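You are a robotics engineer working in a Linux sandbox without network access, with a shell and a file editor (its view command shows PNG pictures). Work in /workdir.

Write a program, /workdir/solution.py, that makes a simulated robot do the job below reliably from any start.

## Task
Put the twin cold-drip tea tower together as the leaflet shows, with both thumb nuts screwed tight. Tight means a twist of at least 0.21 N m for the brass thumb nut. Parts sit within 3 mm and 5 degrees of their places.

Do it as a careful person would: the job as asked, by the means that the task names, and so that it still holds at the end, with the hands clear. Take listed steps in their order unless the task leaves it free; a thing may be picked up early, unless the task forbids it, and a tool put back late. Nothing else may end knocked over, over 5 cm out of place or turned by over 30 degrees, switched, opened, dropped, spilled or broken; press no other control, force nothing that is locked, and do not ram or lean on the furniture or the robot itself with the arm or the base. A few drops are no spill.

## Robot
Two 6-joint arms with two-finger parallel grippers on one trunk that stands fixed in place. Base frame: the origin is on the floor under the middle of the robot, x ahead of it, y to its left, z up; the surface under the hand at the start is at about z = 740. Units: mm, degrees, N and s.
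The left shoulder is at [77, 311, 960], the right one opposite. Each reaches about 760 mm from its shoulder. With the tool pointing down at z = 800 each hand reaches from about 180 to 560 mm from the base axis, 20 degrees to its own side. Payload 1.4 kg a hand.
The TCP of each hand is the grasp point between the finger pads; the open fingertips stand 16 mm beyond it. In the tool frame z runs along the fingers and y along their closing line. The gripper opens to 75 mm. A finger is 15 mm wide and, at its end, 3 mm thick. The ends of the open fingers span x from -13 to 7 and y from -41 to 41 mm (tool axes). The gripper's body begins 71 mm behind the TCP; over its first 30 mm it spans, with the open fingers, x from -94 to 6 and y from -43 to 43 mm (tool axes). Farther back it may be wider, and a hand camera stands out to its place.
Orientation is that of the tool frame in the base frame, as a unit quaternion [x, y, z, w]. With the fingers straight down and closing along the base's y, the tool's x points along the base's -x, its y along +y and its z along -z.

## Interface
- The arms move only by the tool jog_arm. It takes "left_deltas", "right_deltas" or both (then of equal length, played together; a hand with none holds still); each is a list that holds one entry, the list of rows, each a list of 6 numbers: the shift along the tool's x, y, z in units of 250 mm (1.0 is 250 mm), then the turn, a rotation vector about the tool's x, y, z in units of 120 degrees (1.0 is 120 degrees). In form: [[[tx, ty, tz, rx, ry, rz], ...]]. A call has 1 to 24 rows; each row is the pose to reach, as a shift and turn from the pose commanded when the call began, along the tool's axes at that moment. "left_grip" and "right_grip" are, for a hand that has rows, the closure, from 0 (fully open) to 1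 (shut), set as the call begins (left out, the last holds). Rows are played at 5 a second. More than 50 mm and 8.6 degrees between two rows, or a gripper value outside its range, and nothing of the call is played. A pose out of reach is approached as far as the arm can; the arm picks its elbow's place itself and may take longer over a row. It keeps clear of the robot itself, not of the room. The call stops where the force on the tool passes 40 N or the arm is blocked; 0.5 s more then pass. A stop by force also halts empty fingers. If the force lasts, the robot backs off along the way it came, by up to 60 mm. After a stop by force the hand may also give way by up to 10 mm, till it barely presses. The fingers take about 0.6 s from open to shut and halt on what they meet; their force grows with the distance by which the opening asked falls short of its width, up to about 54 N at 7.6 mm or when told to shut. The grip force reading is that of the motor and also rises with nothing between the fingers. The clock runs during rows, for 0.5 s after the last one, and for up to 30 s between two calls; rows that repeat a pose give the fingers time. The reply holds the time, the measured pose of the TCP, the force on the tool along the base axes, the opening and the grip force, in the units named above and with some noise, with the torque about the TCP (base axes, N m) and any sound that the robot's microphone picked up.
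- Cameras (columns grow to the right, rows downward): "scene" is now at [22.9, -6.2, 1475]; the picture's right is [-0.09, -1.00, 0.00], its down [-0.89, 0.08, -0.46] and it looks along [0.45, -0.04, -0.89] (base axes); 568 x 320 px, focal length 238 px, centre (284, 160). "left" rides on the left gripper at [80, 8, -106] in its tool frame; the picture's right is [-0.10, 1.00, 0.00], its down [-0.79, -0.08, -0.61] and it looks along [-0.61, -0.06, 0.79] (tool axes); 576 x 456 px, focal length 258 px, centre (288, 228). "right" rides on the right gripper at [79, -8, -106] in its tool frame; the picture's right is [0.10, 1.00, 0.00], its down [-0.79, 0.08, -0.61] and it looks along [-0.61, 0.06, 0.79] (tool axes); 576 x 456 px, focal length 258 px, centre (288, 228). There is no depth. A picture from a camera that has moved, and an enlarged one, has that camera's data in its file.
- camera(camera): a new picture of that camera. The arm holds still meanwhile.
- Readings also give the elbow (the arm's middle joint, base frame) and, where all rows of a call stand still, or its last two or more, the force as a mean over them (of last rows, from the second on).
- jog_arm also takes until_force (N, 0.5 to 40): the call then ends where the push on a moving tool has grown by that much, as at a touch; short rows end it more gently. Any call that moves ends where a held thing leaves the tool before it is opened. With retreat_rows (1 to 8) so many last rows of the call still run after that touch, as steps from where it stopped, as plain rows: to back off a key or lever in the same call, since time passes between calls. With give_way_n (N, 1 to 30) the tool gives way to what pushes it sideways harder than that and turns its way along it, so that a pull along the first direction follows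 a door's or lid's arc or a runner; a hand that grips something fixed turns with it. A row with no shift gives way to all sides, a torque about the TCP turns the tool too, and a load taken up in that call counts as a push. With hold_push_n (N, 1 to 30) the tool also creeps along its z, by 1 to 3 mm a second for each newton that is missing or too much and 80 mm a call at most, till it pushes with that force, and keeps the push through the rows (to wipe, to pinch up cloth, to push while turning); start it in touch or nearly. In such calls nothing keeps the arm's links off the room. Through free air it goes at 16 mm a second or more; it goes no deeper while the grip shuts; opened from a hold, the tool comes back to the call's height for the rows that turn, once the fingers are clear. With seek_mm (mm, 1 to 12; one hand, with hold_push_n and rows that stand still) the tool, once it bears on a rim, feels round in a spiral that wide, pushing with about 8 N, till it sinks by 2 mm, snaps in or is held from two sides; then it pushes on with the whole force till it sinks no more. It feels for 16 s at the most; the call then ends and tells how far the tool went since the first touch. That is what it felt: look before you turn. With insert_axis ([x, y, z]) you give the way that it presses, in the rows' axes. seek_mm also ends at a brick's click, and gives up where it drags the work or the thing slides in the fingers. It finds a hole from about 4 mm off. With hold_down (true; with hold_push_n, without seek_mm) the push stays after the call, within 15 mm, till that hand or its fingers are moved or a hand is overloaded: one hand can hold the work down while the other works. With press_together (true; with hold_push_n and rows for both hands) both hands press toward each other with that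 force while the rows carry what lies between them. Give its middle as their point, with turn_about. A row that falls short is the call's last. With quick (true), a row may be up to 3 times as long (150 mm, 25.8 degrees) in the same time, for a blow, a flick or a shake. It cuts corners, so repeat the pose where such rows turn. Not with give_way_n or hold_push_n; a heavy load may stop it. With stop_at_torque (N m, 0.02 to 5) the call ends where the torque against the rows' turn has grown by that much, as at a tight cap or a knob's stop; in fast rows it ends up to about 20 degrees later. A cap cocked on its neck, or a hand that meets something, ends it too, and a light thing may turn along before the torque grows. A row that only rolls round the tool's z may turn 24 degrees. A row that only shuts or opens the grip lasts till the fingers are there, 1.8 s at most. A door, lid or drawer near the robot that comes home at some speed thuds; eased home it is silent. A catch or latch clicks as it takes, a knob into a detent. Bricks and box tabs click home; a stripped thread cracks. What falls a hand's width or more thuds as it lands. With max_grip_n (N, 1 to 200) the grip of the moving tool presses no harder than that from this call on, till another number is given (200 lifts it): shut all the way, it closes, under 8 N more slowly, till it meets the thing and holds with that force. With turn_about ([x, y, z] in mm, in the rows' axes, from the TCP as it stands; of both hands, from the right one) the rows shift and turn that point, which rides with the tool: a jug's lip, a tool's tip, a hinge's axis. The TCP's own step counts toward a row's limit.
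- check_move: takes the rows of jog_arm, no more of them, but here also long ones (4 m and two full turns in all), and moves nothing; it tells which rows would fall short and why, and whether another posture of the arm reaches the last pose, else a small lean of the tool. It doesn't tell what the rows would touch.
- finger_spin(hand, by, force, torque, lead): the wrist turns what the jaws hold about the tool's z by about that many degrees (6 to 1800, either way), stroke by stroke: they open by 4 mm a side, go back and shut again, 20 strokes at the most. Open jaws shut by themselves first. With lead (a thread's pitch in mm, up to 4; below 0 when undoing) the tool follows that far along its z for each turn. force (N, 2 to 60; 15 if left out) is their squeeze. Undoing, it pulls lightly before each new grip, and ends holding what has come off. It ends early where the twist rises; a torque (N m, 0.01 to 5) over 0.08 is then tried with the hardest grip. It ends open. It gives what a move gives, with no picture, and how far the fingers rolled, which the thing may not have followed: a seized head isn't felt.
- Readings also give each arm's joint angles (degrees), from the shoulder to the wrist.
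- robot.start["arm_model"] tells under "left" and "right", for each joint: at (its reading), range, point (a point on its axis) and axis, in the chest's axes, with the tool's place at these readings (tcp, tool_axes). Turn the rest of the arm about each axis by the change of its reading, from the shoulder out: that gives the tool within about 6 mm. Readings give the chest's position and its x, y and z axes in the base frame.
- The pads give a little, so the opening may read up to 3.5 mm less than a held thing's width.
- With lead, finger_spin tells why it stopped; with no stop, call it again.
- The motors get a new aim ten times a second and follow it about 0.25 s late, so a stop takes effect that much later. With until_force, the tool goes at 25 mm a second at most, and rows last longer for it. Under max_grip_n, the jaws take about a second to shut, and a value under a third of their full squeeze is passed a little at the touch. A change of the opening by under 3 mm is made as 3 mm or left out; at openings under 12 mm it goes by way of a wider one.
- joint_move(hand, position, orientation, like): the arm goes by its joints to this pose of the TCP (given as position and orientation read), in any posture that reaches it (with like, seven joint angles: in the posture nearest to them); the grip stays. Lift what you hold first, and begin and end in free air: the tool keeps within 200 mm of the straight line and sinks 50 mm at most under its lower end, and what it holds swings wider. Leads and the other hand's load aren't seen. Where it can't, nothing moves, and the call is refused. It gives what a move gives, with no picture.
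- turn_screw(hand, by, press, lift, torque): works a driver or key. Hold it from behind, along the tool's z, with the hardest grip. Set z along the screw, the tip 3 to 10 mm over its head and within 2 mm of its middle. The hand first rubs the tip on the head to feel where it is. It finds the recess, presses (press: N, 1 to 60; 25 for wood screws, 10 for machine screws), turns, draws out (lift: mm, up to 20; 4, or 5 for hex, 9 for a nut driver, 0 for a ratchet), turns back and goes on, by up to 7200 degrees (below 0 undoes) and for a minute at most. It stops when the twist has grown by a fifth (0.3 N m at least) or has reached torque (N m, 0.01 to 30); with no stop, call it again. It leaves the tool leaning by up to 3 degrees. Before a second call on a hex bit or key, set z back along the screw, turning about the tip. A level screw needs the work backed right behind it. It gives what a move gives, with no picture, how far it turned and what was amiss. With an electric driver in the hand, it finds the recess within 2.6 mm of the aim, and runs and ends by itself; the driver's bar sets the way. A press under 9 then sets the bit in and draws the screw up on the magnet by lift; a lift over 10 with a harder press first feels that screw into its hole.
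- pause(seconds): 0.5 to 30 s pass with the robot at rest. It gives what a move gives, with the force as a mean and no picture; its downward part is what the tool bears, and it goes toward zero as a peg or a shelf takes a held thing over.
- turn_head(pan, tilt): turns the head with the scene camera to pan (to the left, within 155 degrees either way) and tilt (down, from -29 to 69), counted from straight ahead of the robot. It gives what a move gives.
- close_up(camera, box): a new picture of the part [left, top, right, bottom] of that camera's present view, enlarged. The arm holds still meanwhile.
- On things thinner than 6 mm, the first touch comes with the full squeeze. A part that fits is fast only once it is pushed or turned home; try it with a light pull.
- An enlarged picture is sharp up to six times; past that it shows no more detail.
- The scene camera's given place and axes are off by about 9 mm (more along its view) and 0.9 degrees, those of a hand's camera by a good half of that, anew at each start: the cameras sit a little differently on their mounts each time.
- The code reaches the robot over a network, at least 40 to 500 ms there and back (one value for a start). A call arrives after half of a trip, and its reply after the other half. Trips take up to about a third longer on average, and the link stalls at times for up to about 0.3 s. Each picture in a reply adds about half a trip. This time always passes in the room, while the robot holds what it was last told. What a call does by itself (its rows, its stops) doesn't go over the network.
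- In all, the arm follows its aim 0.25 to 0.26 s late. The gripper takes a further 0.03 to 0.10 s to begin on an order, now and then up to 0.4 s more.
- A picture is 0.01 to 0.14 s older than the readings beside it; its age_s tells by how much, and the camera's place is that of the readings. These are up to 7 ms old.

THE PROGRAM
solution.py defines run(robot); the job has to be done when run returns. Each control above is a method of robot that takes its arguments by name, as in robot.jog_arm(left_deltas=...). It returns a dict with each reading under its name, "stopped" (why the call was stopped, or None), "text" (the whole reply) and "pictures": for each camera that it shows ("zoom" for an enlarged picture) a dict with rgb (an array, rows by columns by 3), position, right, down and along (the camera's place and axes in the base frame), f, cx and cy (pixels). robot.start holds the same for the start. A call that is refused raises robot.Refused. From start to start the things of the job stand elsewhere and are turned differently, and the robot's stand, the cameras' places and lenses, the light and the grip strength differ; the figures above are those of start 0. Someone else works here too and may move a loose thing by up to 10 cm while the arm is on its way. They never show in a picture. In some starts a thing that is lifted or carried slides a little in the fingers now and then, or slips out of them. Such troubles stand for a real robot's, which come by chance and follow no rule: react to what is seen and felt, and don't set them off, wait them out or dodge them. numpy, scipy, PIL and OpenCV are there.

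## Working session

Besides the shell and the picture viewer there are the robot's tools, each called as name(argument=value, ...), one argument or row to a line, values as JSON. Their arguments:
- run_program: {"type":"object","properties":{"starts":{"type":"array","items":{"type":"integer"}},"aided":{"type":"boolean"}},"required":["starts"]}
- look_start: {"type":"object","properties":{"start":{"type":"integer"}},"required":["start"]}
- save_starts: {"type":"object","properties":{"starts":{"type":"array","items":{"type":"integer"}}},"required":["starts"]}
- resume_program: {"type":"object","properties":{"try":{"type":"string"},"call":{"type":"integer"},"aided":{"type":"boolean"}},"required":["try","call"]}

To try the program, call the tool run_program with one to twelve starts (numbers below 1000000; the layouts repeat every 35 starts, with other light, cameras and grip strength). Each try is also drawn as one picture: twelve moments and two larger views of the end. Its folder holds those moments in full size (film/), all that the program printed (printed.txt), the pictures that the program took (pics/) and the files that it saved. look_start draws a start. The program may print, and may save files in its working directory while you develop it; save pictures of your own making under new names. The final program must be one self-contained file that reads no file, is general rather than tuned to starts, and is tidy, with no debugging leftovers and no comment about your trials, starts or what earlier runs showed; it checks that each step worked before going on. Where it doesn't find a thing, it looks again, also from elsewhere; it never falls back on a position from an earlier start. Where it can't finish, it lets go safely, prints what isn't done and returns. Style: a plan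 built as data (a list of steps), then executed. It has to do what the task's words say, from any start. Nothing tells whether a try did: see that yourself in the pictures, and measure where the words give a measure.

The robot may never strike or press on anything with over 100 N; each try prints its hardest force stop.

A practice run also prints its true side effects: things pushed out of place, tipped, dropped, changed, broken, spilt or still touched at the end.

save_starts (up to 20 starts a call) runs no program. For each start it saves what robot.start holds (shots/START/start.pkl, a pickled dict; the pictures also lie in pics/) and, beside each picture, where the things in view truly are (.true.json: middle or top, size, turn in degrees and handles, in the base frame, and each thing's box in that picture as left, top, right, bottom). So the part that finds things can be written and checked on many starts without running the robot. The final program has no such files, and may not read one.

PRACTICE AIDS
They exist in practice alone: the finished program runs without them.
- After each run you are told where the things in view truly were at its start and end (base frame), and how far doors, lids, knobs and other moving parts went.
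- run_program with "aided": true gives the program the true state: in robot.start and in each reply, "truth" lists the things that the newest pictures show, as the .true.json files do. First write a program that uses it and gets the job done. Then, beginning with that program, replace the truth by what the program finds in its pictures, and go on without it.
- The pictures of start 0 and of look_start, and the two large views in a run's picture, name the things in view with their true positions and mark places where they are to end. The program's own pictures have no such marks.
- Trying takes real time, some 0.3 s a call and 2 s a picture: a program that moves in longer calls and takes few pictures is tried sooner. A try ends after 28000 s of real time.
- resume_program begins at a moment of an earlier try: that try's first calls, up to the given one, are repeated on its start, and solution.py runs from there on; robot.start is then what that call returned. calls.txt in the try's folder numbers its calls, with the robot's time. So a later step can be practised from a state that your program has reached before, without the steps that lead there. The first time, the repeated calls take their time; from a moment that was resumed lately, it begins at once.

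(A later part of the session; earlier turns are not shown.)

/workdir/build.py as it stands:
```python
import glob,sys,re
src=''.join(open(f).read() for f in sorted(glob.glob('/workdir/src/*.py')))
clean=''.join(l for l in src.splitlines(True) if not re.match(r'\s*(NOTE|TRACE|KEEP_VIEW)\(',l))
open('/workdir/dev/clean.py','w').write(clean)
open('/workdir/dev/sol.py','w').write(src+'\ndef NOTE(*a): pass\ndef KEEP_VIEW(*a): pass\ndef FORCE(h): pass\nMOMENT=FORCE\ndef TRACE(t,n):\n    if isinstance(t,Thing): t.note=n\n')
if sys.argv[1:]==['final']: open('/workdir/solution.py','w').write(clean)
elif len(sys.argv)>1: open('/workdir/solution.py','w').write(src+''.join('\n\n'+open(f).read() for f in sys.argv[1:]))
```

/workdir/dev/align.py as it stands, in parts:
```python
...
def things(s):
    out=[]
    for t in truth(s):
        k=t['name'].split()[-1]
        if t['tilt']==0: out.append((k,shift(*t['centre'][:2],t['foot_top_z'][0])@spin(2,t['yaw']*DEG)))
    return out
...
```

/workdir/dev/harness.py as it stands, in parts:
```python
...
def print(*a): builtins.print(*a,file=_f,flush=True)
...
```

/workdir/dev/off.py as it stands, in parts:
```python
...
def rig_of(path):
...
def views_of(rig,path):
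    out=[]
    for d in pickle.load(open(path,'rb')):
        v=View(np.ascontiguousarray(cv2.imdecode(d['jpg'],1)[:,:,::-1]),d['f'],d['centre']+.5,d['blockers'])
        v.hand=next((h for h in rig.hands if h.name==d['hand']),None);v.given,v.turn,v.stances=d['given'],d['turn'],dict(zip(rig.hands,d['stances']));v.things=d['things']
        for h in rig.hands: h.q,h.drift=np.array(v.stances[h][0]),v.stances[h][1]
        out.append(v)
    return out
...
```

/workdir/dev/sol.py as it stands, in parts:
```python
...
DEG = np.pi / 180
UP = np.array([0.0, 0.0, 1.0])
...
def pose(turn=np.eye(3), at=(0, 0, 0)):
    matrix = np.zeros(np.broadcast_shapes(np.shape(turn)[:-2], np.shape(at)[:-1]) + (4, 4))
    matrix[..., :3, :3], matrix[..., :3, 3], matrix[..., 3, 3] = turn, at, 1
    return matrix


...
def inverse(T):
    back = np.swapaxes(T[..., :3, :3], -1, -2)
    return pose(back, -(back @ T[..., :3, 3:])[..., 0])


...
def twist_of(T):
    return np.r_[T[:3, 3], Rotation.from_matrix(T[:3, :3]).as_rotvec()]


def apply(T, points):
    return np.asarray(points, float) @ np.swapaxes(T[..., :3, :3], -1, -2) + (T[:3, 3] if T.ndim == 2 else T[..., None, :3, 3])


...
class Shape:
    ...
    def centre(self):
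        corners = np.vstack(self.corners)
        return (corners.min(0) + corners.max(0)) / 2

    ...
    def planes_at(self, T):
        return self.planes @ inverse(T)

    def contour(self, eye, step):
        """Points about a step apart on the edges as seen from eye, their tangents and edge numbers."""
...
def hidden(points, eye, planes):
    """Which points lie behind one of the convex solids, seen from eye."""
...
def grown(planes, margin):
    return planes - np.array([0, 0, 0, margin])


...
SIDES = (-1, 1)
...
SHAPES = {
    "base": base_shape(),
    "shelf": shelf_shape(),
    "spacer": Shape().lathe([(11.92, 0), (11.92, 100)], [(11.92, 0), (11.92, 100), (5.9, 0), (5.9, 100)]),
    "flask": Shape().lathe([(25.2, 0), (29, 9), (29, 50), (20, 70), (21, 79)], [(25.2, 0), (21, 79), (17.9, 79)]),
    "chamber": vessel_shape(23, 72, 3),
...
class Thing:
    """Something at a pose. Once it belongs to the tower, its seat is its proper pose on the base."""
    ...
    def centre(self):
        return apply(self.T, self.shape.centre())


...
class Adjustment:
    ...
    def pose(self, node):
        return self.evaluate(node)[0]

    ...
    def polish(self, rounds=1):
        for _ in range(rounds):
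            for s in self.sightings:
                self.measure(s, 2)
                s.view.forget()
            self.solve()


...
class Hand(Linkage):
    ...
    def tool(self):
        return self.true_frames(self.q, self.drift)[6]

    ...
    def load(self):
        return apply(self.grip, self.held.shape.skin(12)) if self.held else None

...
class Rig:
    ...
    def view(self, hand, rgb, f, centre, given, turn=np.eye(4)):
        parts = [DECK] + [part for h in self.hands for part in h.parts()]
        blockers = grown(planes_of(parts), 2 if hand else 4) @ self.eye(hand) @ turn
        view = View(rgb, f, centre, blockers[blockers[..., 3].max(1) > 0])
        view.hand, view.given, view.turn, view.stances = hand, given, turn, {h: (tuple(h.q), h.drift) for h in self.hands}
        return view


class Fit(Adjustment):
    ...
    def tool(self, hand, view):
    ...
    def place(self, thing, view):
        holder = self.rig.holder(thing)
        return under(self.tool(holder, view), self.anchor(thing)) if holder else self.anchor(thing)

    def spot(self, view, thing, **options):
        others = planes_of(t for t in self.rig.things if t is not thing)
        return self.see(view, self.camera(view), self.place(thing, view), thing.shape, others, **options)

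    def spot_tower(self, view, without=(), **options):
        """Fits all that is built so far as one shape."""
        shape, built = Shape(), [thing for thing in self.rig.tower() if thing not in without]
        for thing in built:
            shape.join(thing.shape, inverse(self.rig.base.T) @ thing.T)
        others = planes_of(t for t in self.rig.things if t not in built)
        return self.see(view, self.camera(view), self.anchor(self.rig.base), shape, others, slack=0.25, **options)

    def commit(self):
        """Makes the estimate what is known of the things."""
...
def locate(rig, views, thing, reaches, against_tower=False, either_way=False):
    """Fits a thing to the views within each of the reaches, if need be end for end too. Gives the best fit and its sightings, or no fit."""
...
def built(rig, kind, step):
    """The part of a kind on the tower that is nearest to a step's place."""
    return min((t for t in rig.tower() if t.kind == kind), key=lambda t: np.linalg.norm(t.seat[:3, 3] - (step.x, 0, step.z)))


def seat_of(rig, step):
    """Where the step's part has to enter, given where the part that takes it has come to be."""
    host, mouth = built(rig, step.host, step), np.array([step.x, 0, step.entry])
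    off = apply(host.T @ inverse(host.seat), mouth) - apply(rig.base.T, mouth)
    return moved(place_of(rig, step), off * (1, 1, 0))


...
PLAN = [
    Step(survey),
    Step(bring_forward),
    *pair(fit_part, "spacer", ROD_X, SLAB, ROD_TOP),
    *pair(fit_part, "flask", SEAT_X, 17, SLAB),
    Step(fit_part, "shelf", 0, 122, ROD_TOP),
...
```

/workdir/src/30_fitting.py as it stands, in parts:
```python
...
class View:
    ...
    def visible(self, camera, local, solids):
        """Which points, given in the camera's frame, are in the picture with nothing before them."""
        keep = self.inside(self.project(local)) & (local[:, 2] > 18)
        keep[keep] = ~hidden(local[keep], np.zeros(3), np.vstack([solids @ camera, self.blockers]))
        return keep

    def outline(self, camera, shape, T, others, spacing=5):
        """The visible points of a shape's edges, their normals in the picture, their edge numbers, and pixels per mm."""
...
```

```bash
cd /workdir; grep -E 'shelf|base' runs/030_start168/truth.txt | head -70; awk '/^STEP 5/{p=1} p' runs/030_start173/out.txt | grep -v locate| cut -c1-190 | sed -n '42,100p'
```

```text
#0 slate tower base [483.0, 33.0, 872.0] 71.0 0
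#0 walnut shelf [259.0, 346.0, 758.0] -94.0 0
#0 walnut shelf [349.0, 339.0, 758.0] -94.0 0
#169 slate tower base [483.0, 33.0, 872.0] 71.0 0
#169 walnut shelf [259.0, 346.0, 758.0] -94.0 0
#169 walnut shelf [349.0, 339.0, 758.0] -94.0 0
#228 walnut shelf [350.0, 340.0, 758.0] -94.0 0
#229 walnut shelf [345.0, 332.0, 775.0] -94.0 3
#231 walnut shelf [551.0, 106.0, 1115.0] -105.0 27
#232 walnut shelf [481.0, 32.0, 1013.0] -109.0 2
#233 walnut shelf [480.0, 32.0, 1014.0] -109.0 2
#235 walnut shelf [489.0, 34.0, 1012.0] -111.0 1
#236 walnut shelf [488.0, 36.0, 1012.0] -110.0 1
#237 walnut shelf [487.0, 35.0, 1013.0] -111.0 1
#239 walnut shelf [487.0, 36.0, 1012.0] -110.0 1
#243 walnut shelf [487.0, 35.0, 1012.0] -110.0 1
#244 walnut shelf [485.0, 35.0, 1012.0] -110.0 1
#245 walnut shelf [485.0, 34.0, 1012.0] -110.0 1
#246 walnut shelf [486.0, 34.0, 1012.0] -110.0 1
#251 walnut shelf [486.0, 35.0, 1012.0] -110.0 1
#257 walnut shelf [487.0, 37.0, 1010.0] -109.0 1
#258 walnut shelf [487.0, 38.0, 1010.0] -109.0 1
#259 walnut shelf [486.0, 37.0, 1010.0] -109.0 1
#262 walnut shelf [480.0, 35.0, 1013.0] -109.0 2
#265 walnut shelf [482.0, 34.0, 1007.0] -109.0 2
#266 walnut shelf [484.0, 35.0, 1012.0] -110.0 1
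#267 walnut shelf [484.0, 35.0, 1011.0] -110.0 1
#268 walnut shelf [483.0, 34.0, 1012.0] -110.0 1
#270 walnut shelf [484.0, 35.0, 1014.0] -110.0 1
#275 walnut shelf [486.0, 38.0, 1010.0] -109.0 1
#278 walnut shelf [482.0, 35.0, 1016.0] -110.0 1
#279 walnut shelf [482.0, 35.0, 1015.0] -109.0 1
#282 walnut shelf [485.0, 34.0, 1016.0] -110.0 0
#283 walnut shelf [485.0, 34.0, 1015.0] -110.0 0
#284 walnut shelf [486.0, 33.0, 1015.0] -110.0 1
#285 slate tower base [483.0, 33.0, 872.0] 71.0 0
#285 walnut shelf [259.0, 346.0, 758.0] -94.0 0
#285 walnut shelf [485.0, 33.0, 1013.0] -110.0 1
#286 walnut shelf [485.0, 33.0, 1012.0] -110.0 0
#289 walnut shelf [485.0, 33.0, 1016.0] -109.0 1
#290 walnut shelf [484.0, 34.0, 1013.0] -110.0 1
#291 walnut shelf [484.0, 33.0, 1012.0] -109.0 1
#292 walnut shelf [483.0, 34.0, 1014.0] -109.0 1
#293 walnut shelf [484.0, 33.0, 1015.0] -109.0 0
#297 walnut shelf [484.0, 33.0, 1016.0] -109.0 1
#298 walnut shelf [485.0, 34.0, 1013.0] -109.0 1
#299 walnut shelf [485.0, 33.0, 1015.0] -109.0 1
#300 walnut shelf [485.0, 34.0, 1014.0] -109.0 1
#303 walnut shelf [488.0, 37.0, 1010.0] -109.0 1
#305 walnut shelf [487.0, 39.0, 1010.0] -109.0 1
#308 walnut shelf [481.0, 37.0, 1013.0] -109.0 1
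#311 walnut shelf [483.0, 35.0, 1013.0] -109.0 1
#312 walnut shelf [484.0, 36.0, 1014.0] -109.0 1
#313 walnut shelf [485.0, 35.0, 1013.0] -110.0 1
#314 walnut shelf [483.0, 36.0, 1013.0] -109.0 1
#317 walnut shelf [484.0, 35.0, 1013.0] -110.0 1
#320 walnut shelf [486.0, 34.0, 1013.0] -110.0 1
#327 walnut shelf [484.0, 34.0, 1014.0] -109.0 1
#331 walnut shelf [486.0, 36.0, 1010.0] -109.0 1
#336 walnut shelf [481.0, 37.0, 1018.0] -109.0 1
#339 walnut shelf [486.0, 32.0, 1016.0] -109.0 1
#340 walnut shelf [486.0, 32.0, 1012.0] -110.0 1
#342 walnut shelf [486.0, 32.0, 1013.0] -110.0 1
#343 walnut shelf [485.0, 32.0, 1012.0] -110.0 1
#344 walnut shelf [486.0, 31.0, 1015.0] -110.0 0
#347 walnut shelf [485.0, 33.0, 1014.0] -110.0 1
#351 walnut shelf [484.0, 33.0, 1013.0] -109.0 1
#352 walnut shelf [484.0, 35.0, 1015.0] -109.0 1
#359 walnut shelf [488.0, 37.0, 1011.0] -109.0 1
#360 walnut shelf [487.0, 36.0, 1010.0] -109.0 1
  #245 lead flask [369.79 -336.02 779.56] 0.32 [0.87 0.88 59] 1.15
  #245 searching {'flask': 1} [294.7 -14.72 805.84]
  #247 lead flask [182.27 -41.73 769.23] 91.72 [0.68 0.55 91] 1.17
  #247 lead flask [184.86 -62.68 769.15] 91.66 [0.7 0.52 88] 1.17
  #247 lead flask [184.43 -57.87 769.29] 91.62 [0.67 0.51 92] 1.13
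  #247 lead flask [177.76 -5.14 769.7] 91.78 [0.68 0.45 87] 1.07
  #247 lead flask [177.58 -3.28 769.56] 91.75 [0.67 0.43 87] 1.05
  #247 searching {'flask': 1} [369.79 -336.02 794.56]
  #250 lead flask [370.92 -336.06 779.57] 0.39 [0.74 0.69 87] 0.83
  #250 searching {'flask': 1} [310.41 -17.64 811.5]
  #252 guessed flask [305.95 -23.92 795.22] 0.60 63
  #258 seated TW:0.92/448 fl:0.67/59 | TW:0.81/133 fl:0.16/192
  #258 seated 8.45 -2.98 [4.78 -6.97 -2.98 -0.14 16.05 -1.29]
  #260 seated TW:0.91/452 fl:0.68/57 | TW:0.74/151 fl:0.18/199 | TW:0.93/295 fl:0.27/164
  #260 seated 8.45 -3.04 [4.83 -6.93 -3.04 -0.18 16.09 -1.28]
  #262 seated TW:0.91/451 fl:0.68/55 | TW:0.74/151 fl:0.19/200 | TW:0.93/295 fl:0.26/162 | TW:0.85/392 fl:0.11/155
  #262 seated 8.37 -3.06 [4.8 -6.86 -3.06 -0.28 16.02 -1.27]
  #262 grasp left 21.42 8.21 [304.69 -11.35 753.94] [75 42 6] 60.00 [4.5 2.6 78] [310.31 -17.55 757]
  #267 confirm fl:0.19/171 | fl:0.63/48
fit part: flask at 45 mm along, 17 mm up: the flask is not where it was
  #275 tower 2 0.86 496 [0.33 0.01 0 0 0 0.01]
  #275 lead flask [370.13 -336.26 779.52] 0.15 [0.88 0.87 59] 1.15
  #275 lead flask [291.25 -216.01 779.55] 0.73 [0.5 0.47 56] 0.97
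  #275 searching {'flask': 1} [293.88 -12.79 806.91]
  #278 guessed flask [306.01 -24.87 795.63] 0.61 67
  #283 seated TW:0.92/449 fl:0.65/59 | TW:0.90/282 fl:0.16/181
  #283 seated 9.13 -2.73 [5.1 -7.57 -2.73 -0.53 15.89 -0.97]
  #285 seated TW:0.91/451 fl:0.66/56 | TW:0.85/303 fl:0.15/174 | TW:0.82/284 fl:0.12/173
  #285 seated 8.93 -2.70 [5.07 -7.35 -2.7 -0.86 15.86 -0.93]
  #287 seated TW:0.91/450 fl:0.67/56 | TW:0.85/303 fl:0.24/193 | TW:0.81/283 fl:0.20/187 | TW:0.93/278 fl:0.24/161
  #287 seated 8.93 -2.40 [4.98 -7.42 -2.4 -0.93 16.03 -0.92]
  #287 grasp left 25.85 8.20 [304.4 -10.74 754.6] [40 58 3] 60.00 [1.84 1.84 41.5] [310.27 -17.47 757]
  #292 confirm fl:0.57/166 | fl:0.58/62
  #292 confirmed [-0.79 -8.45 -3.91 -2.19 1.79 -0.95]
  #295 at grasp [0.68 -1.18 0.39 -0.09 -0.13 0.08]
  #296 shut [1.8 -2 1.55 0.16 0.03 -0.12] 0.00
fit part: flask at 45 mm along, 17 mm up: the fingers missed the flask
  #306 tower 2 0.86 496 [0.28 0.07 0 0 0 -0.03]
  #306 lead flask [369.72 -335.93 779.57] 0.40 [0.87 0.88 59] 1.15
  #306 searching {'flask': 1} [296.37 -19.22 803.87]
  #309 found flask [337.47 -34.49 789.88] 101.40 [0.59 0.69 123] 1.23
  #311 grasp right 12.74 6.90 [332.54 3.92 797.69] [75 42 6] 60.00 [5.02 -1.34 78] [310.27 -17.47 757]
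  #315 confirm fl:0.29/111 | fl:0.69/118
fit part: flask at 45 mm along, 17 mm up: the flask is not where it was
  #323 tower 2 0.86 496 [0.2 0.04 0 0 0 -0.03]
  #323 lead flask [369.83 -336.05 779.56] 0.27 [0.87 0.88 59] 1.15
  #323 lead flask [209.68 -329.68 779.47] 0.29 [0.52 0.62 48] 1.13
  #323 searching {'flask': 1} [337.47 -34.49 804.88]
  #326 found flask [533.31 9.85 768.48] 90.25 [0.78 0.64 75] 1.36
  #328 grasp left 12.77 8.12 [566.4 -11.73 768.65] [40 58 3] 70.00 [2.72 0.73 41.03] [434.5 125 769]
fit part: flask at 45 mm along, 17 mm up: the flask is not where it was
GAVE UP
END [#335 t813 real1152 cpu206 222MB]
```

```bash
cd /workdir; ls runs/030_start168/v | sed -n '1,200p' | tr '\n' ' ' | cut -c1-2500; for s in 143 161 163 164 166 167 169; do echo == $s; awk '/^STEP (6|13) /{p=1} /^STEP (7|14) /{p=0} p' runs/030_start$s/out.txt | grep -E 'grasp (l|r)|hover|lower|entered' | cut -c1-150 | grep -vE 'lower (0|[0-9]{2}\.|1[0-2][0-9]\.)' ; done
```

```text
0058_calibration.jpg 0058_calibration.pkl 0067_map.jpg 0067_map.pkl 0071_confirm.jpg 0071_confirm.pkl 0083_sight.jpg 0083_sight.pkl 0087_sight.jpg 0087_sight.pkl 0090_sight.jpg 0090_sight.pkl 0093_sight.jpg 0093_sight.pkl 0103_sight.jpg 0103_sight.pkl 0108_seated.jpg 0108_seated.pkl 0111_confirm.jpg 0111_confirm.pkl 0121_sight.jpg 0121_sight.pkl 0127_sight.jpg 0127_sight.pkl 0131_sight.jpg 0131_sight.pkl 0134_sight.jpg 0134_sight.pkl 0144_sight.jpg 0144_sight.pkl 0149_seated.jpg 0149_seated.pkl 0155_confirm.jpg 0155_confirm.pkl 0165_sight.jpg 0165_sight.pkl 0173_sight.jpg 0173_sight.pkl 0177_sight.jpg 0177_sight.pkl 0180_sight.jpg 0180_sight.pkl 0185_seated.jpg 0185_seated.pkl 0191_confirm.jpg 0191_confirm.pkl 0201_sight.jpg 0201_sight.pkl 0207_sight.jpg 0207_sight.pkl 0210_sight.jpg 0210_sight.pkl 0213_sight.jpg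 0213_sight.pkl 0218_seated.jpg 0218_seated.pkl 0224_confirm.jpg 0224_confirm.pkl 0234_sight.jpg 0234_sight.pkl 0242_sight.jpg 0242_sight.pkl 0250_sight.jpg 0250_sight.pkl 0256_sight.jpg 0256_sight.pkl 0261_sight.jpg 0261_sight.pkl 0264_sight.jpg 0264_sight.pkl 0272_sight.jpg 0272_sight.pkl 0277_sight.jpg 0277_sight.pkl 0280_sight.jpg 0280_sight.pkl 0288_sight.jpg 0288_sight.pkl 0296_sight.jpg 0296_sight.pkl 0302_sight.jpg 0302_sight.pkl 0307_sight.jpg 0307_sight.pkl 0310_sight.jpg 0310_sight.pkl 0316_sight.jpg 0316_sight.pkl 0324_sight.jpg 0324_sight.pkl 0330_sight.jpg 0330_sight.pkl 0335_sight.jpg 0335_sight.pkl 0338_sight.jpg 0338_sight.pkl 0346_sight.jpg 0346_sight.pkl 0350_sight.jpg 0350_sight.pkl 0358_sight.jpg 0358_sight.pkl 0363_sight.jpg 0363_sight.pkl 0388_map.jpg 0388_map.pkl 0392_confirm.jpg 0392_confirm.pkl 0402_sight.jpg 0402_sight.pkl 0410_sight.jpg 0410_sight.pkl 0418_sight.jpg 0418_sight.pkl 0426_sight.jpg 0426_sight.pkl 0431_sight.jpg 0431_sight.pkl 0434_sight.jpg 0434_sight.pkl 0442_sight.jpg 0442_sight.pkl 0468_map.jpg 0468_map.pkl 0471_search.jpg 0471_search.pkl 0473_search.jpg 0473_search.pkl 0477_search.jpg 0477_search.pkl 0479_search.jpg 0479_search.pkl 0483_search.jpg 0483_search.pkl 0490_confirm.jpg 0490_confirm.pkl 0499_sight.jpg 0499_sight.pkl 0511_end.jpg 0511_end.pkl 
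== 143
  #240 grasp left 8.55 7.36 [317.19 303.7 749.68] [14 56 6] 36.00 [-61.47 0 18.85] [249.33 -34.38 862]
  #264 grasp left 11.63 7.61 [310.75 303.37 749.87] [14 56 6] 44.00 [-75.83 0 18.32] [249.33 -34.38 862]
  #286 hover 4.00 7.18 [-0.87 2.62 145.4 -0.02 1.93 0.65]
  #292 hover 1.32 4.01 [-0.42 0.88 145.76 0.03 -0.13 0.19]
  #300 hover 1.31 5.23 [-0.17 -0.86 147 -0.27 0.12 0.22]
  #301 lower 135.00 139.50 height 135.28 [0.02 -0.06 134.92 -0.18 0.19 0.19] [2 -1.8 0.4]
  #303 entered? [0.55 135.07] 142.00
  #557 grasp left 7.23 7.36 [228.56 286.68 751.08] [14 56 6] 36.00 [-76.47 0 18.85] [249.56 -34.9 974]
  #578 hover 1.33 6.52 [0.94 -0.68 36.35 -0.04 0.09 0.13]
  #585 hover 0.95 5.20 [0.55 -0.44 34.78 0.17 -0.21 0.17]
  #591 hover 0.27 5.27 [0 -0.25 35.1 0.22 -0.09 0.01]
  #594 entered? [1 22.66] 30.00
== 161
  #213 grasp left 8.26 7.37 [264.38 271.74 751.17] [14 56 6] 36.00 [-61.47 0 18.85] [340.61 -34.02 862]
  #233 hover 0.80 3.52 [-0.06 -0.75 145.28 0.08 -0.12 0.02]
  #234 lower 135.00 139.50 height 133.04 [-0.03 -0.45 132.44 0.26 -0.31 0.05] [0.2 -0.5 -2.7]
  #236 entered? [0.51 133.01] 142.00
  #477 grasp left 16.58 8.08 [540.65 404.09 740.84] [14 56 6] 52.00 [-4.73 0 17.69] [340.55 -33.81 974]
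  #499 hover 1.28 5.27 [-0.94 -0.81 34.82 0.09 -0.23 0.03]
  #507 hover 2.13 3.89 [-0.83 -1.49 33.87 0.11 0.01 0.24]
  #515 hover 1.14 4.13 [-0.44 -0.89 33.96 0.01 -0.09 0.08]
  #518 entered? [0.65 26.5] 30.00
== 163
  #239 grasp left 8.36 7.34 [348.12 368.23 753.68] [14 56 6] 36.00 [61.47 0 18.85] [450.88 64.79 862]
  #261 hover 2.80 4.14 [-0.33 -2.34 145.51 0.12 0.32 -0.23]
  #269 hover 1.62 5.51 [-1.05 -0.36 146.94 -0.04 0.29 0.45]
  #277 hover 1.30 5.96 [-0.59 -0.85 147.43 0.08 -0.27 0.16]
  #278 lower 135.00 139.50 height 135.04 [-0.27 -0.66 135.01 -0.11 -0.02 0.21] [2.7 -1.8 0.2]
  #280 entered? [0.45 134.94] 142.00
  #539 grasp left 16.88 7.44 [247.95 85.92 742.64] [14 56 6] 40.00 [3.86 -0 18.6] [450.93 64.92 974]
  #561 hover 2.64 5.17 [-1.73 -1.66 35.05 -0.17 0.07 0.17]
  #569 hover 0.64 4.60 [-0.19 -0.28 34.53 0.27 0.03 -0.17]
  #572 entered? [0.58 26.98] 30.00
== 164
  #224 grasp left 7.60 7.82 [315.41 290.81 749.58] [14 56 6] 48.00 [-75.54 0 18.01] [416.41 -37.45 862]
  #246 hover 2.37 4.71 [-0.91 1.96 146.08 0.09 0.33 -0.12]
  #254 hover 0.65 4.99 [0.03 0.12 146.66 0.04 0.17 0.27]
  #255 lower 135.00 139.50 height 134.87 [-0.1 -0.01 134.43 -0.28 0.23 0.33] [3.1 -2.1 0.2]
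  #257 entered? [0.86 134.68] 142.00
  #535 grasp left 10.64 8.23 [227.75 269.75 750.95] [14 56 6] 8.00 [-49.16 0 19.94] [270 -100 740]
  #552 grasp left 17.63 8.05 [268.71 -100.93 740] [14 56 6] 52.00 [4.73 -0 17.69] [415.38 -37.41 974]
  #573 hover 1.64 4.51 [0.56 -1.2 34.24 0.05 -0.14 0.18]
  #579 hover 0.68 7.24 [-0.05 -0.57 36.78 -0.19 0.24 -0.05]
  #582 entered? [0.37 25.37] 30.00
== 166
  #268 grasp left 6.38 7.82 [311.39 213.74 752.72] [14 56 6] 48.00 [-75.54 0 18.01] [460.43 -13.39 862]
  #289 hover 2.19 4.06 [-1.63 0.55 145.54 0.2 0.27 -0.47]
  #297 hover 0.83 6.65 [0.53 -0.57 148.1 -0.01 0.28 -0.03]
  #298 lower 135.00 139.50 height 133.32 [0.05 -1.01 133.3 0.08 0.01 0] [3.7 -2.3 0.7]
  #300 entered? [0.48 132.25] 142.00
  #527 grasp left -10.21 2.56 [221.81 207.57 752.1] [14 56 6] 12.00 [-81.25 0 19.87] [345 475 740]
  #544 grasp right -1.08 5.59 [221.94 207.78 753.39] [14 56 6] 56.00 [-125.97 0 17.36] [370 450 740]
  #566 grasp left 16.84 8.08 [373.52 455.38 740] [14 56 6] 52.00 [-4.73 0 17.69] [459.72 -13.11 974]
  #591 hover 1.70 5.83 [0.5 -1.32 35.57 -0.08 0.14 0.16]
  #594 hover 0.42 6.15 [0.28 -0.23 36.1 0.11 -0.02 0.04]
  #597 entered? [0.55 23.82] 30.00
  #598 lower 8.82 17.82 height 12.17 [-0.52 0.06 12 0.04 -0.09 0.11] [3.7 -1.1 2.3]
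== 167
  #200 grasp left 8.39 7.35 [326.9 420.27 749.13] [14 56 6] 36.00 [61.47 0 18.85] [338.97 146.73 862]
  #222 hover 1.29 5.61 [-0.82 -0.71 147.48 0.23 0.07 0.15]
  #229 hover 0.84 5.13 [-0.49 -0.17 146.94 0.07 -0.1 0.26]
  #230 lower 135.00 139.50 height 135.03 [1.09 1.01 134.47 -0.12 0.29 0.09] [1.3 -0.8 0.1]
  #232 entered? [0.81 135.52] 142.00
  #447 grasp left 17.01 7.98 [237.5 486.18 748.56] [14 56 6] 52.00 [-4.73 0 17.69] [338.64 146.1 974]
  #469 hover 0.82 4.93 [0.75 0.27 34.43 0.18 0.26 -0.03]
  #472 entered? [1.39 24.27] 30.00
  #473 lower 9.27 18.27 height 10.56 [0.69 0.15 9.61 0.34 0.49 -0.31] [0.5 -0.5 -0.2]
== 169
  #205 grasp right 8.36 7.32 [299.54 150.05 753.06] [14 56 6] 36.00 [61.47 0 18.85] [332.78 -82.92 862]
  #226 hover 1.81 4.45 [0.19 1.12 146.21 -0.04 0.12 -0.35]
  #233 hover 0.94 6.66 [0.4 -0.64 148.52 -0.12 -0.07 0.11]
  #237 hover 0.09 4.17 [-0 -0.04 146.08 -0.08 -0.05 -0.03]
  #238 lower 135.00 139.50 height 139.89 [-0.02 0.15 139.3 -0.17 0.3 0.12] [2.9 0.9 2.3]
  #239 lower 135.00 139.50 height 133.89 [0.67 -0.64 133.51 0.53 0.2 0.24] [-0.2 -1 -3.3]
  #241 entered? [0.25 138.32] 142.00
  #472 grasp right 16.81 7.42 [253.35 150.73 755.09] [14 56 6] 40.00 [-3.86 0 18.6] [332.92 -82.44 974]
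  #493 hover 2.19 3.87 [-1.76 0.79 33.71 0.06 0.08 -0.25]
  #498 hover 0.51 6.25 [0.49 0.07 36.08 0.19 -0.08 0.05]
  #502 entered? [0.52 26.81] 30.00
```

View /workdir/runs/030_start168/v/0272_sight.jpg

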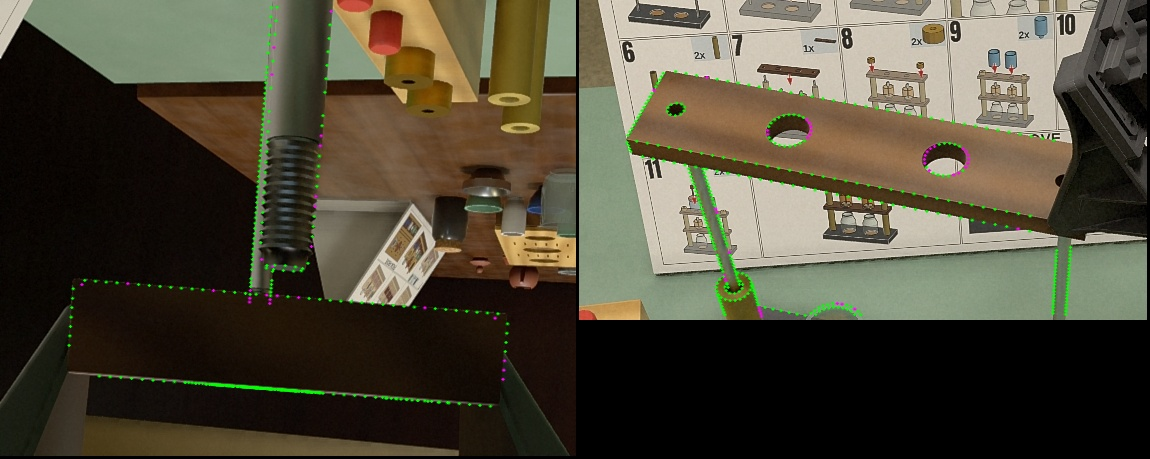

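```bash
cd /workdir; cat src/30_fitting.py
```

```text
# ---------------------------------------------------------------------------- fitting outlines to pictures

class View:
    """A picture with its lens, and the solids of the robot that hide things in it."""

    def __init__(self, rgb, f, centre, blockers=np.zeros((0, FACES, 4))):
        self.rgb, self.f, self.centre, self.blockers = rgb, f, np.array(centre) - 0.5, blockers
        self.size = np.array(rgb.shape[1::-1])
        self.forget()
        self.grain = max(0.35, np.median(np.linalg.norm(np.diff(self.smooth()[::3], axis=1), axis=2)))

    def forget(self):
        self._smooth, self._lines = None, {}

    def smooth(self):
        if self._smooth is None:
            self._smooth = cv2.GaussianBlur(self.rgb.astype(np.float32), (0, 0), 0.6)
        return self._smooth

    def line_field(self, blur):
        """Direction of the edge at each pixel as a doubled angle, with a length that tends to 1 on clear edges."""
        if 0 not in self._lines:
            image = cv2.GaussianBlur(self.smooth(), (0, 0), 0.6)
            gx, gy = (cv2.Sobel(image, -1, *d, scale=1 / 8) for d in ((1, 0), (0, 1)))
            xx, yy, xy = (np.einsum("ijk,ijk->ij", a, b) for a, b in ((gx, gx), (gy, gy), (gx, gy)))
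            self._lines[0] = np.dstack([xx - yy, 2 * xy]) / (xx + yy + np.float32(1.2 * self.grain) ** 2)[..., None]
        if blur not in self._lines:
            self._lines[blur] = cv2.GaussianBlur(self._lines[0], (0, 0), blur) * np.float32(np.hypot(1, blur / 1.5))
        return self._lines[blur]

    def project(self, local):
        return local[..., :2] / np.maximum(local[..., 2:], 1) * self.f + self.centre

    def inside(self, pixels, border=3):
        return ((pixels >= border) & (pixels <= self.size - 1 - border)).all(-1)

    def visible(self, camera, local, solids):
        """Which points, given in the camera's frame, are in the picture with nothing before them."""
        keep = self.inside(self.project(local)) & (local[:, 2] > 18)
        keep[keep] = ~hidden(local[keep], np.zeros(3), np.vstack([solids @ camera, self.blockers]))
        return keep

    def outline(self, camera, shape, T, others, spacing=5):
        """The visible points of a shape's edges, their normals in the picture, their edge numbers, and pixels per mm."""
        relative = inverse(camera) @ T
        scale = self.f / np.linalg.norm(apply(relative, shape.centre()))
        points, tangents, edges = shape.contour(inverse(relative)[:3, 3], spacing / scale)
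        local = apply(relative, points)
        along = self.project(apply(relative, points + 0.1 * tangents)) - self.project(local)
        keep = self.visible(camera, local, np.vstack([grown(shape.planes_at(T), -shape.see_through), grown(others, -0.6)]))
        keep &= np.linalg.norm(along, axis=1) * np.abs(local[:, 2]) > 0.015 * self.f
        return points[keep], unit(along[keep])[:, ::-1] * (1, -1), edges[keep], scale

    def covered(self):
        """Which pixels show the robot."""
        grid = np.stack(np.meshgrid(*(np.arange(3, n, 6) for n in self.size)), -1)
        rays = np.dstack([(grid - self.centre) / self.f, np.ones(grid.shape[:2])])
        coarse = hidden(2000 * rays.reshape(-1, 3), np.zeros(3), self.blockers).reshape(grid.shape[:2])
        return cv2.resize(coarse.astype(np.uint8), tuple(self.size), interpolation=cv2.INTER_NEAREST) > 0

    def tints(self):
        """Logarithms of red and of blue over green at each pixel."""
        logs = np.log(self.smooth() + 4)
        return logs[..., ::2] - logs[..., 1:2]

    def pick(self, image, pixels):
        """Values of an image of the picture's size at the pixels."""
        x = np.clip(pixels[..., 0] + 0.5, 0, self.size[0] - 1).astype(np.int32)
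        y = np.clip(pixels[..., 1] + 0.5, 0, self.size[1] - 1).astype(np.int32)
        return np.take(image.reshape(-1, *image.shape[2:]), y * self.size[0] + x, axis=0)

    def match(self, pixels, normals, blur=0):
        """How well edges run through the pixels; the last axes are samples and coordinates."""
        doubled = np.c_[normals[:, 0] ** 2 - normals[:, 1] ** 2, 2 * normals[:, 0] * normals[:, 1]].astype(np.float32)
        found = self.pick(self.line_field(blur), pixels)
        return found.reshape(*found.shape[:-2], -1) @ doubled.ravel() / len(normals)

    def edge_offsets(self, pixels, normals, reach):
        """Distance along each normal to the nearest clear edge, and how clear that edge is (0 to 1)."""
        steps = np.arange(-np.ceil(reach) - 1.5, np.ceil(reach) + 1.6, 0.5)
        along = np.c_[-normals[:, 1], normals[:, 0]]
        grid = pixels[:, None] + steps[:, None] * normals[:, None]
        colours = sum(cv2.remap(self.smooth(), (grid + k * along[:, None]).astype(np.float32), None,
                                cv2.INTER_LINEAR, borderMode=cv2.BORDER_REPLICATE) for k in (-2, -1, 0, 1, 2)) / 5
        slope = np.linalg.norm(colours[:, 3:] - colours[:, :-3], axis=2) / 1.5
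        slope = (slope[:, 1:] + slope[:, :-1]) / 2
        steps = steps[2:-2]
        left, middle, right = slope[:, :-2], slope[:, 1:-1], slope[:, 2:]
        clear = middle ** 2 / (middle ** 2 + (2 * self.grain) ** 2)
        merit = np.where((middle >= left) & (middle > right),
                         clear * middle ** 0.3 * np.exp(-0.5 * (steps[1:-1] / (0.6 * reach)) ** 2), 0)
        best = np.arange(len(pixels)), merit.argmax(1)
        bend = np.minimum(left[best] - 2 * middle[best] + right[best], -1e-6)
        offsets = steps[1:-1][best[1]] + np.clip(0.25 * (left[best] - right[best]) / bend, -0.25, 0.25)
        return offsets, np.where(merit[best] > 0, clear[best], 0)


class Node:
    """A pose: its parent's, then a fixed step, then a twist made of the unknowns in columns."""

    def __init__(self, parent, step, columns=None, basis=None):
        self.parent, self.step, self.columns, self.basis = parent, step, columns, basis


def under(parent, node):
    """The same chain of steps and unknowns, hung from another node."""
    return parent if node is None else Node(under(parent, node.parent), node.step, node.columns, node.basis)


class Sighting:
    """One shape in one picture, and what its edges say about the pose between them."""

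    def __init__(self, view, camera, node, shape, others, slack):
        self.view, self.camera, self.node, self.shape, self.others, self.slack = view, camera, node, shape, others, slack
        self.points, self.quality, self.count, self.used = None, 0.0, 0, False


class Adjustment:
    """Least-squares estimate of linked poses from outlines in pictures. All unknowns have unit priors."""

    def __init__(self):
        self.x, self.sightings, self.cache = np.zeros(0), [], {}
        self.random = np.random.default_rng(0)

    def unknowns(self, count):
        self.x, self.cache = np.r_[self.x, np.zeros(count)], {}
        return np.arange(len(self.x) - count, len(self.x))

    def node(self, step, basis=None, parent=None):
        return Node(parent, step, None if basis is None else self.unknowns(basis.shape[1]), basis)

    def evaluate(self, node):
        """The node's pose, and the derivative of its twist about the base origin by the unknowns."""
        if node is None:
            return np.eye(4), np.zeros((6, len(self.x)))
        if node not in self.cache:
            T, slope = self.evaluate(node.parent)
            T = T @ node.step
            if node.basis is not None:
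                before, T, slope = T[:3, :3], T @ nudge(node.basis @ self.x[node.columns]), slope.copy()
                turns = (before + T[:3, :3]) / 2 @ node.basis[3:]
                slope[:, node.columns] += np.vstack([before @ node.basis[:3] + skew(T[:3, 3]) @ turns, turns])
            self.cache[node] = T, slope
        return self.cache[node]

    def pose(self, node):
        return self.evaluate(node)[0]

    def relative_slope(self, s):
        return self.evaluate(s.node)[1] - self.evaluate(s.camera)[1]

    def project(self, s):
        """Pixels of the sighting's points and their derivatives by a twist about the base origin."""
        camera, world = self.pose(s.camera), apply(self.pose(s.node), s.points)
        local = apply(inverse(camera), world)
        depth = np.maximum(local[:, 2:], 1)
        by_point = np.stack([camera[:3, k] - camera[:3, 2] * local[:, k:k + 1] / depth for k in (0, 1)], 1)
        by_point *= (s.view.f / depth)[..., None]
        return s.view.project(local), np.concatenate([by_point, np.cross(world[:, None], by_point)], 2)

    def sample(self, s):
        s.points, s.normals, s.edges, s.scale = s.view.outline(self.pose(s.camera), s.shape, self.pose(s.node), s.others)
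        s.count = len(s.points)
        return s.count >= 12

    def measure(self, s, reach):
        s.used = self.sample(s)
        s.quality = 0.0
        if s.used:
            pixels = self.project(s)[0]
            offsets, s.clear = s.view.edge_offsets(pixels, s.normals, reach)
            s.targets = pixels + offsets[:, None] * s.normals
            s.tolerance = np.hypot(0.35 * reach, s.slack * s.scale)
            s.quality = np.mean(s.clear * np.exp(-0.5 * offsets ** 2 / (0.8 ** 2 + (2 * s.slack * s.scale) ** 2)))

    def normal_equations(self):
        matrix, vector = np.eye(len(self.x)), -self.x
        for s in self.sightings:
            if s.used:
                pixels, slopes = self.project(s)
                misses, rows = ((s.targets - pixels) * s.normals).sum(1), np.einsum("ij,ijk->ik", s.normals, slopes)
                trust = s.clear ** 2 / (1 + (misses / s.tolerance) ** 2) ** 2
                shared = (0.2 ** 2 + (s.slack * s.scale) ** 2) * np.bincount(s.edges, trust)[s.edges]
                weighted = rows.T * (trust / (0.4 ** 2 + shared))
                relative = self.relative_slope(s)
                matrix += relative.T @ (weighted @ rows) @ relative
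                vector = vector + relative.T @ (weighted @ misses)
        return matrix, vector

    def solve(self, rounds=2):
        for _ in range(rounds):
            self.x, self.cache = self.x + np.linalg.solve(*self.normal_equations()), {}

    def covariance(self):
        return np.linalg.inv(self.normal_equations()[0])

    def doubt(self, node, point=(0, 0, 0), against=None):
        """Standard deviation in mm of a point on the node along its worst direction."""
        T, slope = self.evaluate(node)
        slope = slope - self.evaluate(against)[1]
        rows = slope[:3] - skew(apply(T, point)) @ slope[3:]
        return np.sqrt(np.linalg.eigvalsh(rows @ self.covariance() @ rows.T)[-1])

    def search(self, s, again=True):
        """Estimates, within what is not yet known, at which the outline meets the edges best."""
        before = self.x
        if not self.sample(s):
            return [before]
        covariance, relative = self.covariance(), self.relative_slope(s)
        pick = slice(None, None, max(1, s.count // 120))
        pixels, slopes = (a[pick] for a in self.project(s))
        flat = slopes.reshape(-1, 6)
        metric = np.linalg.cholesky(flat.T @ flat / len(pixels) + 1e-9 * np.eye(6)).T @ relative
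        variances, axes = np.linalg.eigh(metric @ covariance @ metric.T)
        sigmas = np.sqrt(np.maximum(variances, 1e-9))
        if sigmas[-1] < 0.6:
            return [before]
        modes = covariance @ metric.T @ axes / sigmas
        shifts = (flat @ relative @ modes).astype(np.float32)
        trials = self.random.normal(size=(int(np.clip(40 * sigmas[-1] * sigmas[-2], 150, 2500)), 6)) * 1.3
        trials[0] = 0
        for blur in [b for b in (5, 2.5, 1.2) if b < 0.5 * sigmas[-1]] + [0, 0, 0]:
            places = pixels.astype(np.float32) + (trials.astype(np.float32) @ shifts.T).reshape(len(trials), -1, 2)
            trials = trials[np.argsort(0.004 * (trials ** 2).sum(1) - s.view.match(places, s.normals[pick], blur))]
            peaks = trials[distinct(trials * sigmas, 2 + blur, 6)]
            best, scatter = np.vstack([trials[:6], peaks]), np.minimum(0.7, max(0.5, 0.6 * blur) / sigmas)
            trials = np.vstack([best, np.repeat(best, 25, 0) + self.random.normal(size=(25 * len(best), 6)) * scatter])
        if again and np.linalg.norm(peaks[0] * sigmas) > 12:
            self.x, self.cache = before + modes @ peaks[0], {}
            return self.search(s, False)[:2] + [before]
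        peaks = np.vstack([peaks[:2], np.zeros(6)])
        return [before + modes @ peak for peak in peaks[distinct(peaks * sigmas, 1.5, 3)]]

    def see(self, view, camera, node, shape, others, slack=0.15, least=0.3):
        """Adds a sighting and updates the estimate; takes it back if the outline is not in the picture."""
        s = Sighting(view, camera, node, shape, others, slack)
        before, known, outcomes = self.x, self.normal_equations()[0], []
        starts = self.search(s)
        self.sightings.append(s)
        for start in starts:
            self.x, self.cache = start, {}
            for reach in (3, 2):
                self.measure(s, reach)
                self.solve()
            self.measure(s, 2)
            outcomes.append((s.quality - 0.003 * (self.x - before) @ known @ (self.x - before), self.x))
        self.x, self.cache = max(outcomes, key=lambda outcome: outcome[0])[1], {}
        self.measure(s, 2)
        if s.quality < least:
            self.sightings.pop()
            s.used, self.x, self.cache = False, before, {}
        return s

    def polish(self, rounds=1):
        for _ in range(rounds):
            for s in self.sightings:
                self.measure(s, 2)
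                s.view.forget()
            self.solve()
```

```bash
cd /workdir; cat dev/show.py; cat > dev/t_sight.py <<'E'
# refit stored sight views: prints held-part offset against the seat
from off import *
def refit(run,n,which=(0,1),step=None,verbose=False):
    cks=[c for c in sorted(glob.glob(run+'/ck_*')) if int(c[-8:-4])<=n];rig=rig_of(cks[-1])
    step=PLAN[pickle.load(open(cks[-1],'rb'))['extra']['step']]
    views=views_of(rig,glob.glob(run+'/v/%04d_sight.pkl'%n)[0]);hand=views[0].hand
    old=rig.things;rig.things=[]
    for k,T,a in views[0].things:
        t=Thing(SHAPES[k],T,k);rig.things.append(t)
        m=[o for o in old if o.kind==k and o.seat is not None and np.linalg.norm(o.centre()-t.centre())<8]
        if m: t.seat=m[0].seat
        if k=='base': rig.base=t
        if a and k==step.kind and not m: part=t
    hand.held=part;hand.grip=inverse(hand.tool())@part.T
    before=twist_of(inverse(seat_of(rig,step))@part.T)
    vs=[views[k] for k in which];host=built(rig,step.host,step)
    fit,_=locate(rig,vs,part,(2,7,16))
    tower=[fit.spot_tower(v,{host}-{rig.base},least=0.4) for v in vs]
    for v in vs*(host is not rig.base): fit.spot(v,host,least=0.4)
    fit.polish(3);fit.commit()
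    P=fit.pose(fit.place(part,vs[0]));tw=twist_of(inverse(seat_of(rig,step))@P)/[1,1,1,DEG,DEG,DEG]
    return tw,[round(s.quality,2) for s in fit.sightings],fit,part
if __name__=='__main__':
    np.set_printoptions(precision=2)
    for n in map(int,sys.argv[2:]):
        for w in ((0,1),(0,),(1,)):
            tw,q,*_=refit(sys.argv[1],n,w);print(n,w,tw,q)
E
export OPENBLAS_NUM_THREADS=1; python3 build.py; python3 dev/t_sight.py runs/030_start168 272 302 330 358
```

```text
import sys,cv2,numpy as np,os
sys.path[:0]=['/workdir/dev'];import viz
if os.path.exists('/tmp/a.png'): os.remove('/tmp/a.png')
k=float(sys.argv[1]);ims=[]
for f in sys.argv[2:]:
    f,*c=f.split(':');I=cv2.imread(f)[:,:,::-1]
    if c: x0,y0,x1,y1=map(int,c[0].split(','));I=I[y0:y1,x0:x1]
    I=(255*(I/255.)**(.65 if f.endswith('png') else 1)).astype(np.uint8)
    ims.append(viz.label(np.ascontiguousarray(cv2.resize(I,None,fx=k,fy=k,interpolation=cv2.INTER_CUBIC if k>1 else cv2.INTER_AREA)),os.path.basename(f)))
viz.sheet(ims,'/tmp/a.png',1800)
272 (0, 1) [ -0.79   0.01 147.48  -0.01   0.01  -0.35] [np.float64(0.93), np.float64(0.83), np.float64(0.88), np.float64(0.89)]
272 (0,) [  1.28  -0.72 148.37   0.06   0.32  -0.19] [np.float64(0.93), np.float64(0.89)]
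272 (1,) [ -1.97   1.2  146.    -0.06  -0.5   -0.7 ] [np.float64(0.95), np.float64(0.89)]
302 (0, 1) [  0.76   0.95 148.35  -0.18  -0.15   0.12] [np.float64(0.95), np.float64(0.79), np.float64(0.9), np.float64(0.89)]
302 (0,) [ -1.4    1.08 152.03   0.05   0.27   0.01] [np.float64(0.96), np.float64(0.93)]
302 (1,) [ -1.05   2.57 146.16  -0.19  -0.83  -0.51] [np.float64(0.94), np.float64(0.9)]
330 (0, 1) [ -0.33   0.42 147.21   0.2    0.02  -0.  ] [np.float64(0.94), np.float64(0.83), np.float64(0.84), np.float64(0.9)]
330 (0,) [ -1.22  -0.24 149.07   0.32   0.27   0.3 ] [np.float64(0.95), np.float64(0.89)]
330 (1,) [ -1.33   1.44 146.3    0.21  -0.48  -0.23] [np.float64(0.93), np.float64(0.9)]
358 (0, 1) [ -0.29   1.05 145.82  -0.04  -0.16  -0.29] [np.float64(0.95), np.float64(0.86), np.float64(0.84), np.float64(0.88)]
358 (0,) [ -0.94   0.47 147.68   0.09   0.09  -0.06] [np.float64(0.95), np.float64(0.9)]
358 (1,) [ -0.91   1.7  145.32  -0.02  -0.56  -0.45] [np.float64(0.94), np.float64(0.89)]
```

```bash
cd /workdir; cp -r src old/src_d; python3 - <<'E'
import sys;sys.path[:0]=['dev'];from ed import sub
sub('30_fitting.py','''        s.points, s.normals, s.edges, s.scale = s.view.outline(self.pose(s.camera), s.shape, self.pose(s.node), s.others)
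        s.count = len(s.points)''','''        camera, T = self.pose(s.camera), self.pose(s.node)
        s.points, s.normals, s.edges, _ = s.view.outline(camera, s.shape, T, s.others)
        s.count, s.scale = len(s.points), s.view.f / apply(inverse(camera) @ T, s.points)[:, 2]''')
E
export OPENBLAS_NUM_THREADS=1; python3 build.py; python3 dev/t_sight.py runs/030_start168 272 302 330 358 | sed 's/np.float64//g'
```

```text
272 (0, 1) [ -1.03   0.3  146.78  -0.14   0.01  -0.46] [(0.95), (0.84), (0.86), (0.89)]
272 (0,) [  0.99  -0.68 149.1    0.07   0.39  -0.21] [(0.94), (0.93)]
272 (1,) [ -1.96   1.2  146.01  -0.06  -0.5   -0.7 ] [(0.95), (0.89)]
302 (0, 1) [  0.53   1.21 147.72  -0.23  -0.16   0.  ] [(0.96), (0.8), (0.86), (0.89)]
302 (0,) [ -0.71   1.25 149.42  -0.1    0.07  -0.02] [(0.97), (0.92)]
302 (1,) [ -1.03   2.56 146.17  -0.19  -0.83  -0.51] [(0.94), (0.9)]
330 (0, 1) [ -0.18   0.37 147.32   0.17   0.06   0.07] [(0.96), (0.82), (0.87), (0.9)]
330 (0,) [ -1.02  -0.18 149.12   0.4    0.28   0.29] [(0.96), (0.91)]
330 (1,) [ -1.32   1.43 146.32   0.2   -0.48  -0.23] [(0.93), (0.9)]
358 (0, 1) [ -0.14   0.94 145.95  -0.11  -0.13  -0.25] [(0.96), (0.86), (0.88), (0.89)]
358 (0,) [ -0.72   0.51 147.71   0.09   0.09  -0.07] [(0.97), (0.92)]
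358 (1,) [ -0.9    1.69 145.33  -0.02  -0.56  -0.45] [(0.94), (0.89)]
```

```bash
cd /workdir; python3 - <<'E'
import sys;sys.path[:0]=['dev'];from ed import sub
sub('30_fitting.py','''        points, tangents, edges = shape.contour(inverse(relative)[:3, 3], spacing / scale)
        local = apply(relative, points)
''','''        eye = inverse(relative)[:3, 3]
        points, tangents, edges = shape.contour(eye, spacing / scale)
        local = apply(relative, points)
''','''        keep = self.visible(camera, local, np.vstack([grown(shape.planes_at(T), -shape.see_through), grown(others, -0.6)]))
        keep &= np.linalg.norm(along, axis=1) * np.abs(local[:, 2]) > 0.015 * self.f
''','''        keep = np.linalg.norm(along, axis=1) * np.abs(local[:, 2]) > 0.015 * self.f
        for side in SIDES:
            keep[keep] = ~hidden(points[keep], eye + side * GRAZING * UP, grown(shape.planes, -shape.see_through))
        keep[keep] = self.visible(camera, local[keep], grown(others, -0.6))
''','''class View:
''','''GRAZING = 6.0         # mm; an edge that this much shift of the eye would hide cannot be told from the one before it


class View:
''')
E
export OPENBLAS_NUM_THREADS=1; python3 build.py; python3 dev/t_sight.py runs/030_start168 272 302 330 358 | sed 's/np.float64//g'
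```

```text
272 (0, 1) [ -1.85   0.92 146.46  -0.04  -0.61  -0.75] [(0.91), (0.94), (0.88), (0.89)]
272 (0,) [ -1.91  -0.27 148.21   0.02   0.09  -0.23] [(0.91), (0.94)]
272 (1,) [ -1.96   1.2  146.01  -0.06  -0.5   -0.7 ] [(0.95), (0.89)]
302 (0, 1) [ -0.89   2.29 146.53  -0.25  -0.89  -0.54] [(0.93), (0.93), (0.95), (0.9)]
302 (0,) [ -0.74   1.2  150.89  -0.14   0.82  -0.01] [(0.94), (0.93)]
302 (1,) [ -1.03   2.56 146.17  -0.19  -0.83  -0.51] [(0.94), (0.9)]
330 (0, 1) [ -1.15   1.1  146.75   0.2   -0.56  -0.28] [(0.91), (0.93), (0.95), (0.9)]
330 (0,) [ -0.59  -0.09 149.69   0.28   0.4    0.3 ] [(0.92), (0.94)]
330 (1,) [ -1.32   1.43 146.32   0.2   -0.48  -0.23] [(0.93), (0.9)]
358 (0, 1) [ -0.79   1.45 145.65  -0.03  -0.63  -0.5 ] [(0.91), (0.94), (0.94), (0.89)]
358 (0,) [ -0.7    0.55 149.23  -0.2    0.69  -0.09] [(0.93), (0.94)]
358 (1,) [ -0.9    1.69 145.33  -0.02  -0.56  -0.45] [(0.94), (0.89)]
```

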